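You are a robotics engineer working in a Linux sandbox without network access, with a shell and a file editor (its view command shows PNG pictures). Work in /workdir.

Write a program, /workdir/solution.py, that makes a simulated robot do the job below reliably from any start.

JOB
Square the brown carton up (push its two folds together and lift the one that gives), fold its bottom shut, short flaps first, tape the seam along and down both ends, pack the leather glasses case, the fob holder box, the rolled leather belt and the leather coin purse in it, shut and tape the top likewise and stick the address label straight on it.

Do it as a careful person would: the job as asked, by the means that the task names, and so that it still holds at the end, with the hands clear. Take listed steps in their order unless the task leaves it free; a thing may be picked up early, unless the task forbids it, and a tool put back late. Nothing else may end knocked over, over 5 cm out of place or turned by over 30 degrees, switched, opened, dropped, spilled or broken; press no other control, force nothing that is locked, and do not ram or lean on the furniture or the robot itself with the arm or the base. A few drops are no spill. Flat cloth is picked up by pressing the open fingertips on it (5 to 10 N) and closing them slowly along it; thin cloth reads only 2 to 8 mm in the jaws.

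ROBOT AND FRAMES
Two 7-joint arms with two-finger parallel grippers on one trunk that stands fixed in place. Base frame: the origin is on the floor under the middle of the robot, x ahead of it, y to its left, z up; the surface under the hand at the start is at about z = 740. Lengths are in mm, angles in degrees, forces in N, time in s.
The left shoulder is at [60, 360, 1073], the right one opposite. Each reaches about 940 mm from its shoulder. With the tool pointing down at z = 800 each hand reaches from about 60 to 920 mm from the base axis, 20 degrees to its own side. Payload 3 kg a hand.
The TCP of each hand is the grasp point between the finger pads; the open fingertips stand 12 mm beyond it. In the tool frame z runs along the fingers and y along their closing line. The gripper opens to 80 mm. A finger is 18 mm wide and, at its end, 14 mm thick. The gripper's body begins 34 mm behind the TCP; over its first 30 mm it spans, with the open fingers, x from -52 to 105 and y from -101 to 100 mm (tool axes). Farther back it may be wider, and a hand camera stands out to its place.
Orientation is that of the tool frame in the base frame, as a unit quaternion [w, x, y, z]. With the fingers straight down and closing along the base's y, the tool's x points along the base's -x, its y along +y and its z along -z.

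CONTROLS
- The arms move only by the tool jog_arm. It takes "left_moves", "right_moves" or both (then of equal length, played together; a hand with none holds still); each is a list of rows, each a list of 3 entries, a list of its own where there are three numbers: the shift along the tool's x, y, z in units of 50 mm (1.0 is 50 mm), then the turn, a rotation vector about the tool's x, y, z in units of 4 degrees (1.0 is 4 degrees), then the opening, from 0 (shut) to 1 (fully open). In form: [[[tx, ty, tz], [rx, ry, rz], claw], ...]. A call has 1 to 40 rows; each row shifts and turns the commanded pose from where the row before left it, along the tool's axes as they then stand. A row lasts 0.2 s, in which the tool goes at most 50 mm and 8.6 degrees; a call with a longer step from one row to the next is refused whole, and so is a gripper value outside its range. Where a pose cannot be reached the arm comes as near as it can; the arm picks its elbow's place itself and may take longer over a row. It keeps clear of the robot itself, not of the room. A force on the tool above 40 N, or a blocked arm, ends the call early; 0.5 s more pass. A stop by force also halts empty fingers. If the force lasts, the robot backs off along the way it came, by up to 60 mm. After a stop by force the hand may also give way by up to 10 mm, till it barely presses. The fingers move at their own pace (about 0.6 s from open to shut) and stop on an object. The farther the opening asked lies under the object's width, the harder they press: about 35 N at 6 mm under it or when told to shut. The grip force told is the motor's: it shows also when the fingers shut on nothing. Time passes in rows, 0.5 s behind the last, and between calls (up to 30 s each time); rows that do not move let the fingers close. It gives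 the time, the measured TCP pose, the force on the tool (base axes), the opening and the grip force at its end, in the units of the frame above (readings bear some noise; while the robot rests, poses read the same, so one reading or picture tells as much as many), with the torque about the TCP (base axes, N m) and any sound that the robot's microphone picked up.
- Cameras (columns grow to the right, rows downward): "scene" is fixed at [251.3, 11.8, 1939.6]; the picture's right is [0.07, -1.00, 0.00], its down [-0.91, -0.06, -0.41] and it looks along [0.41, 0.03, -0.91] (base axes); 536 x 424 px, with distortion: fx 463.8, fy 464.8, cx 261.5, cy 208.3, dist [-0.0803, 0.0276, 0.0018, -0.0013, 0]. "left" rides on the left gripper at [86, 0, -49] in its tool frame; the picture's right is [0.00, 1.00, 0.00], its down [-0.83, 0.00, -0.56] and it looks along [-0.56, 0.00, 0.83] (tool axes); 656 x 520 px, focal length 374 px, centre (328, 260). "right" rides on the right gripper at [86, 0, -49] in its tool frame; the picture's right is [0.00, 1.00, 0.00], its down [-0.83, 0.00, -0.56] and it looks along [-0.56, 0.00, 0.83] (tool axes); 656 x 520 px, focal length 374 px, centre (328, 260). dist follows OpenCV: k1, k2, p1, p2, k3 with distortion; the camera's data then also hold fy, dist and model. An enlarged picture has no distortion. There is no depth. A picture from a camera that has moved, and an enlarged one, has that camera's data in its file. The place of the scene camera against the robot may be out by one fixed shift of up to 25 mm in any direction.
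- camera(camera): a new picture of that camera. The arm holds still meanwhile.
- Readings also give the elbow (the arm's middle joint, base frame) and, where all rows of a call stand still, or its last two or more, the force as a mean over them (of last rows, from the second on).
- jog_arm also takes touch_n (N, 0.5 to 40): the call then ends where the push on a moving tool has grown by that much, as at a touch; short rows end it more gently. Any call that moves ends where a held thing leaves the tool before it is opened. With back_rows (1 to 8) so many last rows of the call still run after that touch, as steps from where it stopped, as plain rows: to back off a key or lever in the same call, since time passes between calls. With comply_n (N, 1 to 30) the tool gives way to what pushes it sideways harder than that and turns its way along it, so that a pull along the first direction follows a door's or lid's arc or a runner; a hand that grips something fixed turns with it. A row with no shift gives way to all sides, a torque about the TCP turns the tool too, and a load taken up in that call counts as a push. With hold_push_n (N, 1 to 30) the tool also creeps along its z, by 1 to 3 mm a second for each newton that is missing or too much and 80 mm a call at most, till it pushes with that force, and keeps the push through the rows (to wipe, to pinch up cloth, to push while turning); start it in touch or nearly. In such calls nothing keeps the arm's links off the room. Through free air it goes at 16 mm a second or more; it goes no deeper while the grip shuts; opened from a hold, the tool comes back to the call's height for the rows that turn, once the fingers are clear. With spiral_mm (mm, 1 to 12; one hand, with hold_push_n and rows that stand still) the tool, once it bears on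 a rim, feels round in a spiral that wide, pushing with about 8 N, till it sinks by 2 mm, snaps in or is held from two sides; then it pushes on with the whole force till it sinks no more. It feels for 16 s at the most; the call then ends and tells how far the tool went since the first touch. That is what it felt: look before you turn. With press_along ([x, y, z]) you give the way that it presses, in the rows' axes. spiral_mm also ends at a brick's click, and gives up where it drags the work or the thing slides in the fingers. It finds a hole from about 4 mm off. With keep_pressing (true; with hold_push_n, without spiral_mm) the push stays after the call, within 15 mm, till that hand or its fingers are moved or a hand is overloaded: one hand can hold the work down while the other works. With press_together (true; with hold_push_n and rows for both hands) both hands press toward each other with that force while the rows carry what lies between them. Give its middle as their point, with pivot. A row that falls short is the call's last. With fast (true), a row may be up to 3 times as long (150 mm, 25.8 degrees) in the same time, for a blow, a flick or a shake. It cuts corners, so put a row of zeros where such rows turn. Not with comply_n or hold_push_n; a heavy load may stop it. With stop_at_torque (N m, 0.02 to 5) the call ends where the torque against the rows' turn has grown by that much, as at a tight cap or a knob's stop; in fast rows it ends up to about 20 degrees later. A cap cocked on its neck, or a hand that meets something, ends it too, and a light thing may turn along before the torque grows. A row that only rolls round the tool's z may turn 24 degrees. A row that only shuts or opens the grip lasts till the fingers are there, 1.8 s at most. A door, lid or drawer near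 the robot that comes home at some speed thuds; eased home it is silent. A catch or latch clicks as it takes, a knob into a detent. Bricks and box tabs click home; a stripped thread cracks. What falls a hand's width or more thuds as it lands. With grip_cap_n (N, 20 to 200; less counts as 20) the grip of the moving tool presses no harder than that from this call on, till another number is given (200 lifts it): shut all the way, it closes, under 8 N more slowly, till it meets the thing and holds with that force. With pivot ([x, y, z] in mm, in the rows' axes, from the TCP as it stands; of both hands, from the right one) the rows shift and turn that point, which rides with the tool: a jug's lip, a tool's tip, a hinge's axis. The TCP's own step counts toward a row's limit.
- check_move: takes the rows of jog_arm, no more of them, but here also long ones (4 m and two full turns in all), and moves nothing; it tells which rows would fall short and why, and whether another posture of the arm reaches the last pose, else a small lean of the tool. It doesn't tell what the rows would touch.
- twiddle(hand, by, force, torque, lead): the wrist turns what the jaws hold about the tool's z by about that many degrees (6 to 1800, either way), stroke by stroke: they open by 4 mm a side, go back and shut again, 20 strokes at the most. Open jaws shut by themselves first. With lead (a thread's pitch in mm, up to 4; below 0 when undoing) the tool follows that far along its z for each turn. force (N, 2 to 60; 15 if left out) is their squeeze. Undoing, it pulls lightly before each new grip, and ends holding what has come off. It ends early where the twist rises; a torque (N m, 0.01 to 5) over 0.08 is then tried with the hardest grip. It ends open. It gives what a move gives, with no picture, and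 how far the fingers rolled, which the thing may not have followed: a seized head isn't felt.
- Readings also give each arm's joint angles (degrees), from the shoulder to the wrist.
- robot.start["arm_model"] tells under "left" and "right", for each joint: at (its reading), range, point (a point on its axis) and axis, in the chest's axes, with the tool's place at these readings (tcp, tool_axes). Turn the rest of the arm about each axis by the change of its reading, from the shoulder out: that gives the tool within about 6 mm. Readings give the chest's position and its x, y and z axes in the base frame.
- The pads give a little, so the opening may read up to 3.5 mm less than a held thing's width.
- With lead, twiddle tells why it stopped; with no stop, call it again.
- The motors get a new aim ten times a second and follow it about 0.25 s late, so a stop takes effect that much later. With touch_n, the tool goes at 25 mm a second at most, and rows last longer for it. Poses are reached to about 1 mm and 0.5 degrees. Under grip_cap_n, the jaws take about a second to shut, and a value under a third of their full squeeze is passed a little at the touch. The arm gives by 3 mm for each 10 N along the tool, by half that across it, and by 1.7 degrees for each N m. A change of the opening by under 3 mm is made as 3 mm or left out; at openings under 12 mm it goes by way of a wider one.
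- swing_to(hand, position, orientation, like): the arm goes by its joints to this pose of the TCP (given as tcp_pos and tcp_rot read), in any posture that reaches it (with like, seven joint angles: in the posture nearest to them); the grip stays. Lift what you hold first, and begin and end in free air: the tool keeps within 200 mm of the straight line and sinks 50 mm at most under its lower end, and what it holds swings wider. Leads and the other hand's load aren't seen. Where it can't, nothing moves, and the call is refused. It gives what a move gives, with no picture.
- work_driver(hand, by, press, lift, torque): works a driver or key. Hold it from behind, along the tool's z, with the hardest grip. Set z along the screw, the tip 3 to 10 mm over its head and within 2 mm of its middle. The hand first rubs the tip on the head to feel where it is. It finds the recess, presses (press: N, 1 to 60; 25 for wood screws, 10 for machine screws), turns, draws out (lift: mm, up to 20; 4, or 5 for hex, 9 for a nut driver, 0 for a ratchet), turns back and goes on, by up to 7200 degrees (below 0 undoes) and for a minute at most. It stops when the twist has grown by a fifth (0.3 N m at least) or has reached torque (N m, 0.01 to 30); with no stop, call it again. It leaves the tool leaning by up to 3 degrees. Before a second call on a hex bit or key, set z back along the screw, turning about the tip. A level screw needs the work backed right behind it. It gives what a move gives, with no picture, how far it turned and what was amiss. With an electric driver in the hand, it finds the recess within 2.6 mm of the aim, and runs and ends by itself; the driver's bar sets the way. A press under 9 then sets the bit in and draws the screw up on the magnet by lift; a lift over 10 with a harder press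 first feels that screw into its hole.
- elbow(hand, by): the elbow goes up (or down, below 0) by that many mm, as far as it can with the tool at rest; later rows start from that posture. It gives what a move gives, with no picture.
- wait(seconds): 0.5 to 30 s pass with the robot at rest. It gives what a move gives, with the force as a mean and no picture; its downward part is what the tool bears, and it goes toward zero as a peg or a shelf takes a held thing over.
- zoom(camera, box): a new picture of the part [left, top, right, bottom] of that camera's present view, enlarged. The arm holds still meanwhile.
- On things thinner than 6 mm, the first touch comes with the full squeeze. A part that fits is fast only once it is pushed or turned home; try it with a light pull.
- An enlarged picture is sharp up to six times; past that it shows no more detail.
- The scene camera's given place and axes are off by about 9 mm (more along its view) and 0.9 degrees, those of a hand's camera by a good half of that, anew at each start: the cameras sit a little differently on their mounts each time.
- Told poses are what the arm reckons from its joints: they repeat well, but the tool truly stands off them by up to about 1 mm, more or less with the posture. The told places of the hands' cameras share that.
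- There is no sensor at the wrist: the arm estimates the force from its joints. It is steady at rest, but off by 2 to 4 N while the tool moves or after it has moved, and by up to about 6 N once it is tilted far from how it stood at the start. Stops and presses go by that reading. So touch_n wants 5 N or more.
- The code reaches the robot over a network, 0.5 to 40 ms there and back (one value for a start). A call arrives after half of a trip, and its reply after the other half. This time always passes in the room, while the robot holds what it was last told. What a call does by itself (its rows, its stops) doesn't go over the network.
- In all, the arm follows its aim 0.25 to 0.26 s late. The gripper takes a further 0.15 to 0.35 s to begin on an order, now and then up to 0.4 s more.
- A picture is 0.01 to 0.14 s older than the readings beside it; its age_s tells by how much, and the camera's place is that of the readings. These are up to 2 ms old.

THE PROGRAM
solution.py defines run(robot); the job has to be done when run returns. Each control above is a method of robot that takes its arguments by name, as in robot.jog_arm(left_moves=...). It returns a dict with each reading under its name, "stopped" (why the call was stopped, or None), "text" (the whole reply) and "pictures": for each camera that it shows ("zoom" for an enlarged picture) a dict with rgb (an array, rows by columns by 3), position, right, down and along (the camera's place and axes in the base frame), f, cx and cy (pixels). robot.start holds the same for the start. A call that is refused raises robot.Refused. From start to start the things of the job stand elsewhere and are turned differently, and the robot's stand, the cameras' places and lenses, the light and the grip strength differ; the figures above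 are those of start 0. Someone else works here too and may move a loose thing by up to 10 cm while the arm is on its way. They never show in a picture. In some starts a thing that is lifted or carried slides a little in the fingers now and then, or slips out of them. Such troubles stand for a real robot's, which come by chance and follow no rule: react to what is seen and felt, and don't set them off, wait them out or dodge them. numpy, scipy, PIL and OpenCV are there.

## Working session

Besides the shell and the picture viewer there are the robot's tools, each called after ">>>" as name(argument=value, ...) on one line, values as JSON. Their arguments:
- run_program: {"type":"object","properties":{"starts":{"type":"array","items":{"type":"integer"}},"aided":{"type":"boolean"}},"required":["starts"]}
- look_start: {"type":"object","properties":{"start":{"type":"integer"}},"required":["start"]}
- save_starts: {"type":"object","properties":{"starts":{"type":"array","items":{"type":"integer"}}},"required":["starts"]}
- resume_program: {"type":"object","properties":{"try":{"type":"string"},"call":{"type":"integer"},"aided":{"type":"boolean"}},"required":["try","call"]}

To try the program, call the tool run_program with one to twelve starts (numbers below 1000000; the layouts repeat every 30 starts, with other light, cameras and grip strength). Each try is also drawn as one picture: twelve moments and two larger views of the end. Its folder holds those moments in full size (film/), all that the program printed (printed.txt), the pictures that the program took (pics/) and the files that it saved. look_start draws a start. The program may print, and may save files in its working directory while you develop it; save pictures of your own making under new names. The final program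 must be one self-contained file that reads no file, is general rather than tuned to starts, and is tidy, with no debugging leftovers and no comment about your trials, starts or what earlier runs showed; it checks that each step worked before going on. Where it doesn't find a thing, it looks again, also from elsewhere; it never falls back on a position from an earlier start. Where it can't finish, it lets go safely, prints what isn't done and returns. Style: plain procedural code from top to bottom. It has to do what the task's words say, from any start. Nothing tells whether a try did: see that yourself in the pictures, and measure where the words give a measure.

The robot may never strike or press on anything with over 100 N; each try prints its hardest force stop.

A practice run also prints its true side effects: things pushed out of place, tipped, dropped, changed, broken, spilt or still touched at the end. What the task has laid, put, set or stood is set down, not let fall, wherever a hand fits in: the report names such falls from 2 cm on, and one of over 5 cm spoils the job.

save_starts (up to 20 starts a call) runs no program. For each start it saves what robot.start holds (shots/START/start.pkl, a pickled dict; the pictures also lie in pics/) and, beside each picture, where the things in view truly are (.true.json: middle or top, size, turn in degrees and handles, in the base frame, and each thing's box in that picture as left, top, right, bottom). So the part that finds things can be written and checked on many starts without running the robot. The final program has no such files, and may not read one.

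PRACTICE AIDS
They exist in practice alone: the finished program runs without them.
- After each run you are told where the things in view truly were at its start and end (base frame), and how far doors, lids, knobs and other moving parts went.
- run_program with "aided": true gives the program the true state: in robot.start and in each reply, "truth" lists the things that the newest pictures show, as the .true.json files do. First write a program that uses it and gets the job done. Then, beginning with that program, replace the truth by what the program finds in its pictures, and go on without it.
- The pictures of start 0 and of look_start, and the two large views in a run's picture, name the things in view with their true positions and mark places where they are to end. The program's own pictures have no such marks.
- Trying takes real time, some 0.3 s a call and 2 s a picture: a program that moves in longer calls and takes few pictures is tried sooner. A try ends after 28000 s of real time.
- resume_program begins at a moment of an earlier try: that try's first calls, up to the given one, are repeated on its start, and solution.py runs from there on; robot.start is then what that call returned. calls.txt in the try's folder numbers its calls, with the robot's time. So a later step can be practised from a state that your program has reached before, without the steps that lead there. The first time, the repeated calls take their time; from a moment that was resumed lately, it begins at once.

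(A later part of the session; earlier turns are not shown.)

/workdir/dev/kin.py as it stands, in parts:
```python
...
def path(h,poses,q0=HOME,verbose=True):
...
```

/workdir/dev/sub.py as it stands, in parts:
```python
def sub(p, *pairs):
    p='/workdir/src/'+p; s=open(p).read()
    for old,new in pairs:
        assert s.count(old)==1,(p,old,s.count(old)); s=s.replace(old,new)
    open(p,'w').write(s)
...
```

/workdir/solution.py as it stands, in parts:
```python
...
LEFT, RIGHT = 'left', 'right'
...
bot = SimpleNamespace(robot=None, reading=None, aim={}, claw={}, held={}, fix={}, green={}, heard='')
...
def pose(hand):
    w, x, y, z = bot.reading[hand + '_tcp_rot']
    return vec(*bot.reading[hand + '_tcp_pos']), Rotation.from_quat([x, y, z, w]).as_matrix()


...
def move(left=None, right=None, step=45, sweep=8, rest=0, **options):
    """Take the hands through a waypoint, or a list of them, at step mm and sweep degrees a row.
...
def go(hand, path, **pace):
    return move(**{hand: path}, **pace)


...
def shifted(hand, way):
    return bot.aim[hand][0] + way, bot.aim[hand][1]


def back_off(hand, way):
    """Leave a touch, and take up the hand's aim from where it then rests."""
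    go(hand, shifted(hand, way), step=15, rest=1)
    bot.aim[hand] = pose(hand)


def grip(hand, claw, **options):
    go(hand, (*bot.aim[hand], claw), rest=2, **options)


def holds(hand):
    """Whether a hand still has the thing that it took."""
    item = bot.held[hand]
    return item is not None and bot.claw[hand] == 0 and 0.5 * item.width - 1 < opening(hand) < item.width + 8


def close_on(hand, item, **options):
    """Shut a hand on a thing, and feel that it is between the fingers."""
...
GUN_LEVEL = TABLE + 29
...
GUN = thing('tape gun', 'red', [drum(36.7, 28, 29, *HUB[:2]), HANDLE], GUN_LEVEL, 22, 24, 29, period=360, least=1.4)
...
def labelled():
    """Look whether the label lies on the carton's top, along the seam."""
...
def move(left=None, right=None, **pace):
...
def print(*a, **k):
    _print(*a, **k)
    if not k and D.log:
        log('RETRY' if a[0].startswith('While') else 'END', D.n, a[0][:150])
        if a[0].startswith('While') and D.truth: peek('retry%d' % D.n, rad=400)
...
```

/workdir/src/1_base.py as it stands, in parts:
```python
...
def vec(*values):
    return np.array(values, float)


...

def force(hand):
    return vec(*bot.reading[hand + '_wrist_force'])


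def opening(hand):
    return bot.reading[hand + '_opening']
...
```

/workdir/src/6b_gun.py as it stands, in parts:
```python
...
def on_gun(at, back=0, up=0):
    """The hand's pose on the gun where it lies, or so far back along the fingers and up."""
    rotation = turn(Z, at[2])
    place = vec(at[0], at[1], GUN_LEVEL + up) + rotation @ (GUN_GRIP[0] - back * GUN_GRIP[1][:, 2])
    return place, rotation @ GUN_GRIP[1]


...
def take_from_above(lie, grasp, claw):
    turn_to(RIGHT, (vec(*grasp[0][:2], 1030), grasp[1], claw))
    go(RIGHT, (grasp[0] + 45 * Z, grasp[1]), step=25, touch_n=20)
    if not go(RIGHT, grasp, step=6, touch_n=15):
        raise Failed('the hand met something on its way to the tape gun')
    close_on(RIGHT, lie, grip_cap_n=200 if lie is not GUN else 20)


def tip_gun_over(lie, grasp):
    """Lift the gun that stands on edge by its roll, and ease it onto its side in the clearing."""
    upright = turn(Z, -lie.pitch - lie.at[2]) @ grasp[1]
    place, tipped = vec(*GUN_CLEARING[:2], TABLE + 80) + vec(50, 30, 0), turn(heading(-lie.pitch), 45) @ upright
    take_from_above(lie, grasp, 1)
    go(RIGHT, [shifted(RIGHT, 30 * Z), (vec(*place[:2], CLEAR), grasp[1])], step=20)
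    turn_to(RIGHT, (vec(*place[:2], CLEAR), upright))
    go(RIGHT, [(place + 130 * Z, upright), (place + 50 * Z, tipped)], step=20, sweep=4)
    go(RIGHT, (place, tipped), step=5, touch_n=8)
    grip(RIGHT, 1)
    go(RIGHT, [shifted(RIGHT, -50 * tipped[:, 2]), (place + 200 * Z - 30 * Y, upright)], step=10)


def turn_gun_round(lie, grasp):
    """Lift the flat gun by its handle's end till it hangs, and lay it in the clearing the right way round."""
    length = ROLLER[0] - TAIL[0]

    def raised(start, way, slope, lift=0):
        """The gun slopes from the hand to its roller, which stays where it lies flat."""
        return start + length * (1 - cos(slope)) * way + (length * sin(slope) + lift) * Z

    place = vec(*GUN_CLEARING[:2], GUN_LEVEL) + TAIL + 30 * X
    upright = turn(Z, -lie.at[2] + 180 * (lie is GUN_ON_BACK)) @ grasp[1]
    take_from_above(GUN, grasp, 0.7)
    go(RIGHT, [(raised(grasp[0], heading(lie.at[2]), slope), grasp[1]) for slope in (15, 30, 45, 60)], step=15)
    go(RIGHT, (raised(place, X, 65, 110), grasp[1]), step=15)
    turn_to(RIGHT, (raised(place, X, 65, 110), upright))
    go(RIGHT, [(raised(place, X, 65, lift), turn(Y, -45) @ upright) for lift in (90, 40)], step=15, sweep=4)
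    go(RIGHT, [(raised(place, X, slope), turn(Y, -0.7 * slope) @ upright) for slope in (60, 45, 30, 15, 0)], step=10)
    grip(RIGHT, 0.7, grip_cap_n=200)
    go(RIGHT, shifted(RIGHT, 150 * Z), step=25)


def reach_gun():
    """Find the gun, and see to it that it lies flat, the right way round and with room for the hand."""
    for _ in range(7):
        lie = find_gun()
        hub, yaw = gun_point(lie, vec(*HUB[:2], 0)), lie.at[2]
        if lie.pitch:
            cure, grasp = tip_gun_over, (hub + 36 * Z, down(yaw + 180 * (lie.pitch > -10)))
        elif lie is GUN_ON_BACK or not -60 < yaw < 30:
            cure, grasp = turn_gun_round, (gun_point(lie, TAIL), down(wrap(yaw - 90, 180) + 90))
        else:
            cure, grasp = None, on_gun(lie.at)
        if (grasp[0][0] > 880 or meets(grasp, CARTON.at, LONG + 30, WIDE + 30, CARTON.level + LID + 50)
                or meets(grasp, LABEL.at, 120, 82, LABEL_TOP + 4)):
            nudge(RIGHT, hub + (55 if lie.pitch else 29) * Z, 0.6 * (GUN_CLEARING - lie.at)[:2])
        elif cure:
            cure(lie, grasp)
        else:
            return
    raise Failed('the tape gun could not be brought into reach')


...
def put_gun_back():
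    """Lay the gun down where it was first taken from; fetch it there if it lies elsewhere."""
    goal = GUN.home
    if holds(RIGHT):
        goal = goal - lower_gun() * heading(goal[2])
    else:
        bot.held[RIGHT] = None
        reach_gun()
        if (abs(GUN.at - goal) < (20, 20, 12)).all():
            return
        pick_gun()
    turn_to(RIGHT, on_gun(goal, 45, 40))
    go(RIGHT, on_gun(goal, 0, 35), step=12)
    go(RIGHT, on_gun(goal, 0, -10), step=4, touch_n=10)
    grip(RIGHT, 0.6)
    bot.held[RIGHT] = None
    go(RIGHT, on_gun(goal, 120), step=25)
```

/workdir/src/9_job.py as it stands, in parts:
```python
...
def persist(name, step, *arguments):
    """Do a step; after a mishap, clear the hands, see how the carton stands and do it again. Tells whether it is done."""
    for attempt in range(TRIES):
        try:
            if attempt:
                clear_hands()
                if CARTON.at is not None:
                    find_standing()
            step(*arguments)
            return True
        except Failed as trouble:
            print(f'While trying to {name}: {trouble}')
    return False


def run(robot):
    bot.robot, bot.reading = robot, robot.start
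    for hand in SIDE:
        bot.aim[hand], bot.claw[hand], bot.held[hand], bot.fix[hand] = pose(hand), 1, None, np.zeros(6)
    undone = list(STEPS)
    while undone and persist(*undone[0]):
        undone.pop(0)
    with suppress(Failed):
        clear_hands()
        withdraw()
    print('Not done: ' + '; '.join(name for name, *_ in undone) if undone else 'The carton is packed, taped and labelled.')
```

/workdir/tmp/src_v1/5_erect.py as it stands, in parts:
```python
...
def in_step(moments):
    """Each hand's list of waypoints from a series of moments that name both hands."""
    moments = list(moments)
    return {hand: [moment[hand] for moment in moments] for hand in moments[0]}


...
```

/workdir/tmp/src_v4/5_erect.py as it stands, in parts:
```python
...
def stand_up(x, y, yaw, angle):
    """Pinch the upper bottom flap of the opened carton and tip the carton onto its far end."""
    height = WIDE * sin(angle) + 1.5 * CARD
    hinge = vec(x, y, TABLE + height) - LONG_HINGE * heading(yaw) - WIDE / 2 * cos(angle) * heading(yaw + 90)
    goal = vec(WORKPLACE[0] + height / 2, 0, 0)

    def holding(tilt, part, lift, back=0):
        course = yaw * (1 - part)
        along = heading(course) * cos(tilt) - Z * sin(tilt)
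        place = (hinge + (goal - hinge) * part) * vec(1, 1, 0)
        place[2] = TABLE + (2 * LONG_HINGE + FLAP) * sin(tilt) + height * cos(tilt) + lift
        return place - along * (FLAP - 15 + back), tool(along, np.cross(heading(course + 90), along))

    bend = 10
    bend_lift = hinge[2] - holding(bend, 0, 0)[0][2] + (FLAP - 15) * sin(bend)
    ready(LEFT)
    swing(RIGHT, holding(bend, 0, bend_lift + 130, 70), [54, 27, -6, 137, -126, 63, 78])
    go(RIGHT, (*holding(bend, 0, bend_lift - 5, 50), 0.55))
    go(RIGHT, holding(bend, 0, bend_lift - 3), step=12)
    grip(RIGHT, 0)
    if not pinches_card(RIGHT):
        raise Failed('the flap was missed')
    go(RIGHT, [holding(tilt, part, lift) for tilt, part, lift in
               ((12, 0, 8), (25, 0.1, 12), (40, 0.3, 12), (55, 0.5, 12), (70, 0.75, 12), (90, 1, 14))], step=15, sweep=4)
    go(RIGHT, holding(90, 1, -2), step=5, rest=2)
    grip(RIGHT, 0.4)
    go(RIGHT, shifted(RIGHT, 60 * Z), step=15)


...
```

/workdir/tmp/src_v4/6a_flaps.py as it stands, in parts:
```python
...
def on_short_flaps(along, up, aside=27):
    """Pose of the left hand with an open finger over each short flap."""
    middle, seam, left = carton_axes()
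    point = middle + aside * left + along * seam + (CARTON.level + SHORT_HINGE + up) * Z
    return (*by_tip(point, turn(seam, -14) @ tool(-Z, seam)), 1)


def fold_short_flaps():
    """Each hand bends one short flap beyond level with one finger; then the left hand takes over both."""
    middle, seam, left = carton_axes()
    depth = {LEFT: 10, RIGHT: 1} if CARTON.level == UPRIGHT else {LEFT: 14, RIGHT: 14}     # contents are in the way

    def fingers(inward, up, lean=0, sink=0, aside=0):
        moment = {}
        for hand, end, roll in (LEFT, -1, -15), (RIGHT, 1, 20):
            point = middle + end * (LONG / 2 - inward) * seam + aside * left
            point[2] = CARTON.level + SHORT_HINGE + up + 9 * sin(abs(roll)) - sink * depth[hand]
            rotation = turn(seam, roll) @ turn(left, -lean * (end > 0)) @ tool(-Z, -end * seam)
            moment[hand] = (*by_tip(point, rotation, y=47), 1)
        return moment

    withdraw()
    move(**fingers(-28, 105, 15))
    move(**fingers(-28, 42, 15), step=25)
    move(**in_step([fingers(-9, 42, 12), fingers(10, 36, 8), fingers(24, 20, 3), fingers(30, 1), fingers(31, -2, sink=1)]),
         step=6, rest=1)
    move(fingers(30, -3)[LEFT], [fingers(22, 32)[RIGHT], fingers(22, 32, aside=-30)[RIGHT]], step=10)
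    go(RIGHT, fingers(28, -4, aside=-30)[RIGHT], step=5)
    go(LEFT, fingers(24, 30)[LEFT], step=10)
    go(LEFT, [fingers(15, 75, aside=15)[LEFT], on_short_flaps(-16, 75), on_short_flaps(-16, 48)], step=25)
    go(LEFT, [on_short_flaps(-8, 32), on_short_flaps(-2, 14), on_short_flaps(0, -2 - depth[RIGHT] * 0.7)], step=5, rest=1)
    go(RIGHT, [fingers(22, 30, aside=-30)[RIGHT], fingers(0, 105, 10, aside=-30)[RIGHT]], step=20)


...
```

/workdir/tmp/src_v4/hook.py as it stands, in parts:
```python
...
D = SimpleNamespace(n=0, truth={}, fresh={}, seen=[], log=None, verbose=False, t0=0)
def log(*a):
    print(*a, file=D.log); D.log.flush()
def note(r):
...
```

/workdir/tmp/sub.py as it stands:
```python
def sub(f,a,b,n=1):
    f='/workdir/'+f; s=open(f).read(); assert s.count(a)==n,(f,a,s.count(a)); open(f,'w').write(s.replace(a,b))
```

```bash
cd /workdir; cat dev/sub.py; cat > tmp/e1.py <<'EOF'
import sys; sys.path.insert(0, 'dev')
from sub import *
sub('6b_gun.py',
("""    go(RIGHT, on_gun(goal, 120), step=25)
""", """    go(RIGHT, [on_gun(goal, 60), on_gun(GUN.home, 120, 40)], step=25)
"""),
("""    close_on(RIGHT, lie, grip_cap_n=200 if lie is not GUN else 20)
""", """    close_on(RIGHT, lie, grip_cap_n=200 if lie is not GUN else 20)


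def let_gun_down():
    \"\"\"Lower the gun, however it is held, till it bears on the table, and leave it there.\"\"\"
    with suppress(Failed):
        if holds(RIGHT):
            go(RIGHT, shifted(RIGHT, (GUN_LEVEL - 4 - pose(RIGHT)[0][2]) * Z), step=5, touch_n=8)
    bot.held[RIGHT] = None
    grip(RIGHT, 1, grip_cap_n=200)
    back_off(RIGHT, -50 * pose(RIGHT)[1][:, 2])
    go(RIGHT, shifted(RIGHT, 100 * Z), step=25)
"""),
("""    go(RIGHT, (place, tipped), step=5, touch_n=8)
    grip(RIGHT, 1)
    go(RIGHT, [shifted(RIGHT, -50 * tipped[:, 2]), (place + 200 * Z - 30 * Y, upright)], step=10)
""", ""),
("""    grip(RIGHT, 0.7, grip_cap_n=200)
    go(RIGHT, shifted(RIGHT, 150 * Z), step=25)
""", ""),
("""            cure(lie, grasp)
""", """            try:
                cure(lie, grasp)
            finally:
                let_gun_down()
"""))
EOF
python3 tmp/e1.py; cat src/[0-9]*.py > solution.py; python3 -m py_compile solution.py; python3 -m pyflakes solution.py 2>&1 | head; awk 'length>120{print FILENAME": "FNR": "length}' src/[0-9]*.py; grep -n -B3 '^# -----' solution.py | grep -v '^--$' | head -70
```

```text
def sub(p, *pairs):
    p='/workdir/src/'+p; s=open(p).read()
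    for old,new in pairs:
        assert s.count(old)==1,(p,old,s.count(old)); s=s.replace(old,new)
    open(p,'w').write(s)
def cut(p,a,b):
    s=open('/workdir/src/'+p).read(); return s[s.index(a):s.index(b)]
python3.13: No module named pyflakes
src/5_erect.py: 141: 121
src/6a_flaps.py: 136: 123
src/6a_flaps.py: 142: 122
src/9_job.py: 37: 122
src/9_job.py: 61: 123
27-    """A step did not work."""
28-
29-
30:# ---------------------------------------------------------------- geometry
83-    return point - rotation @ vec(x, y, TIP), rotation
84-
85-
86:# ---------------------------------------------------------------- motion
293-            go(hand, way_out(hand, CLEAR + 90 * holds(hand)), step=30)
294-
295-
296:# ---------------------------------------------------------------- cameras
395-    return [corrected(picture, bot.fix[picture.camera]) for picture in pictures]
396-
397-
398:# ---------------------------------------------------------------- shapes
518-    return (abs(points) < (length / 2, width / 2, top)).all(1).any()
519-
520-
521:# ---------------------------------------------------------------- finding things
664-            raise Failed(f'the {item.name} was not found')
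665-
666-
667:# ---------------------------------------------------------------- looking at the carton
729-    return vec(x, y, 0), heading(yaw), heading(yaw + 90)
730-
731-
732:# ---------------------------------------------------------------- squaring the carton up
901-    set_square()
902-
903-
904:# ---------------------------------------------------------------- moving the shut carton
955-        raise Failed('the top flaps did not stay spread')
956-
957-
958:# ---------------------------------------------------------------- folding the flaps
1098-        raise Failed('the long flaps did not stay folded')
1099-
1100-
1101:# ---------------------------------------------------------------- the tape gun
1283-    go(RIGHT, [on_gun(goal, 60), on_gun(GUN.home, 120, 40)], step=25)
1284-
1285-
1286:# ---------------------------------------------------------------- taping
1383-    raise Failed('the tape did not go on')
1384-
1385-
1386:# ---------------------------------------------------------------- packing
1503-        raise Failed(f'the {item.name} was not seen in the carton')
1504-
1505-
1506:# ---------------------------------------------------------------- labelling
1595-    return False
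1596-
1597-
1598:# ---------------------------------------------------------------- the job
```

```bash
cd /workdir; cat > tmp/e2.py <<'EOF'
import sys; sys.path.insert(0, 'dev')
from sub import *
sub('5_erect.py',
("""    go(RIGHT, [holding(tilt, part, lift) for tilt, part, lift in
               ((12, 0, 8), (25, 0.1, 12), (40, 0.3, 12), (55, 0.5, 12), (70, 0.75, 12), (90, 1, 14))], step=15, sweep=4)
""", """    tipping = (12, 0, 8), (25, 0.1, 12), (40, 0.3, 12), (55, 0.5, 12), (70, 0.75, 12), (90, 1, 14)
    go(RIGHT, [holding(*stage) for stage in tipping], step=15, sweep=4)
"""))
sub('6a_flaps.py',
("""    move(**in_step([fingers(-9, 42, 12), fingers(10, 36, 8), fingers(24, 20, 3), fingers(30, 1), fingers(31, -2, sink=1)]),
         step=6, rest=1)
""", """    bending = fingers(-9, 42, 12), fingers(10, 36, 8), fingers(24, 20, 3), fingers(30, 1), fingers(31, -2, sink=1)
    move(**in_step(bending), step=6, rest=1)
"""),
("""    go(LEFT, [on_short_flaps(-8, 32), on_short_flaps(-2, 14), on_short_flaps(0, -2 - depth[RIGHT] * 0.7)], step=5, rest=1)
""", """    go(LEFT, [on_short_flaps(-8, 32), on_short_flaps(-2, 14), on_short_flaps(0, -2 - depth[RIGHT] * 0.7)],
       step=5, rest=1)
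"""))
sub('9_job.py',
('''    """Do a step; after a mishap, clear the hands, see how the carton stands and do it again. Tells whether it is done."""''',
 '''    """Do a step; after a mishap, clear the hands, look at the carton and do it again. Tells whether it is done."""'''),
("""    print('Not done: ' + '; '.join(name for name, *_ in undone) if undone else 'The carton is packed, taped and labelled.')
""", """    if undone:
        print('Not done: ' + '; '.join(name for name, *_ in undone))
    else:
        print('The carton is packed, taped and labelled.')
"""))
EOF
python3 tmp/e2.py; cat src/[0-9]*.py > solution.py; python3 -m py_compile solution.py; awk 'length>120{print FILENAME": "FNR": "length}' src/[0-9]*.py
cat > dev/lint.py <<'EOF'
import ast, builtins, re
s=open('/workdir/solution.py').read(); t=ast.parse(s)
top=set()
for n in t.body:
    if isinstance(n,(ast.FunctionDef,ast.ClassDef)): top.add(n.name)
    elif isinstance(n,ast.Assign):
        for x in ast.walk(n):
            if isinstance(x,ast.Name) and isinstance(x.ctx,ast.Store): top.add(x.id)
    elif isinstance(n,(ast.Import,ast.ImportFrom)):
        for a in n.names: top.add(a.asname or a.name)
loads=[x.id for x in ast.walk(t) if isinstance(x,ast.Name) and isinstance(x.ctx,ast.Load)]
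print('unused', sorted(n for n in top if n not in loads))
for f in t.body:
    if isinstance(f,ast.FunctionDef):
        loc={x.id for x in ast.walk(f) if isinstance(x,ast.Name) and isinstance(x.ctx,ast.Store)}|{a.arg for x in ast.walk(f) if isinstance(x,ast.arguments) for a in x.args+x.kwonlyargs+([x.vararg] if x.vararg else [])+([x.kwarg] if x.kwarg else [])}|{x.name for x in ast.walk(f) if isinstance(x,(ast.FunctionDef,ast.ExceptHandler)) and x is not f}
        used={x.id for x in ast.walk(f) if isinstance(x,ast.Name) and isinstance(x.ctx,ast.Load)}
        bad=[n for n in used if n not in loc and n not in top and not hasattr(builtins,n)]
        un=[n for n in loc if n and n not in used and n!='_']
        sh=[n for n in loc if n in top]
        if bad or un or sh: print(f.name,'undefined',bad,'unused',un,'shadows',sh)
EOF
python3 dev/lint.py; rm -rf tmp/src_v5; cp -r src tmp/src_v5
```

```text
unused ['force', 'run']
plan_rows undefined [] unused [] shadows ['i', 'k']
fit_cameras undefined [] unused [] shadows ['i', 'j']
tube undefined [] unused [] shadows ['k']
search undefined [] unused [] shadows ['i', 'j']
push_folds undefined [] unused [] shadows ['angles']
```

```bash
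cd /workdir; cat > tmp/e3.py <<'EOF'
import sys; sys.path.insert(0, 'dev')
from sub import *
sub('1_base.py', ("""def force(hand):
    return vec(*bot.reading[hand + '_wrist_force'])


""", ""))
sub('hook.py', ("def log(*a):\n", "def force(hand): return vec(*bot.reading[hand + '_wrist_force'])\ndef log(*a):\n"))
EOF
python3 tmp/e3.py; cat src/[0-9]*.py > solution.py; python3 -m py_compile solution.py; python3 dev/lint.py | head -1; rm -rf tmp/src_v5; cp -r src tmp/src_v5
```

```text
unused ['run']
```

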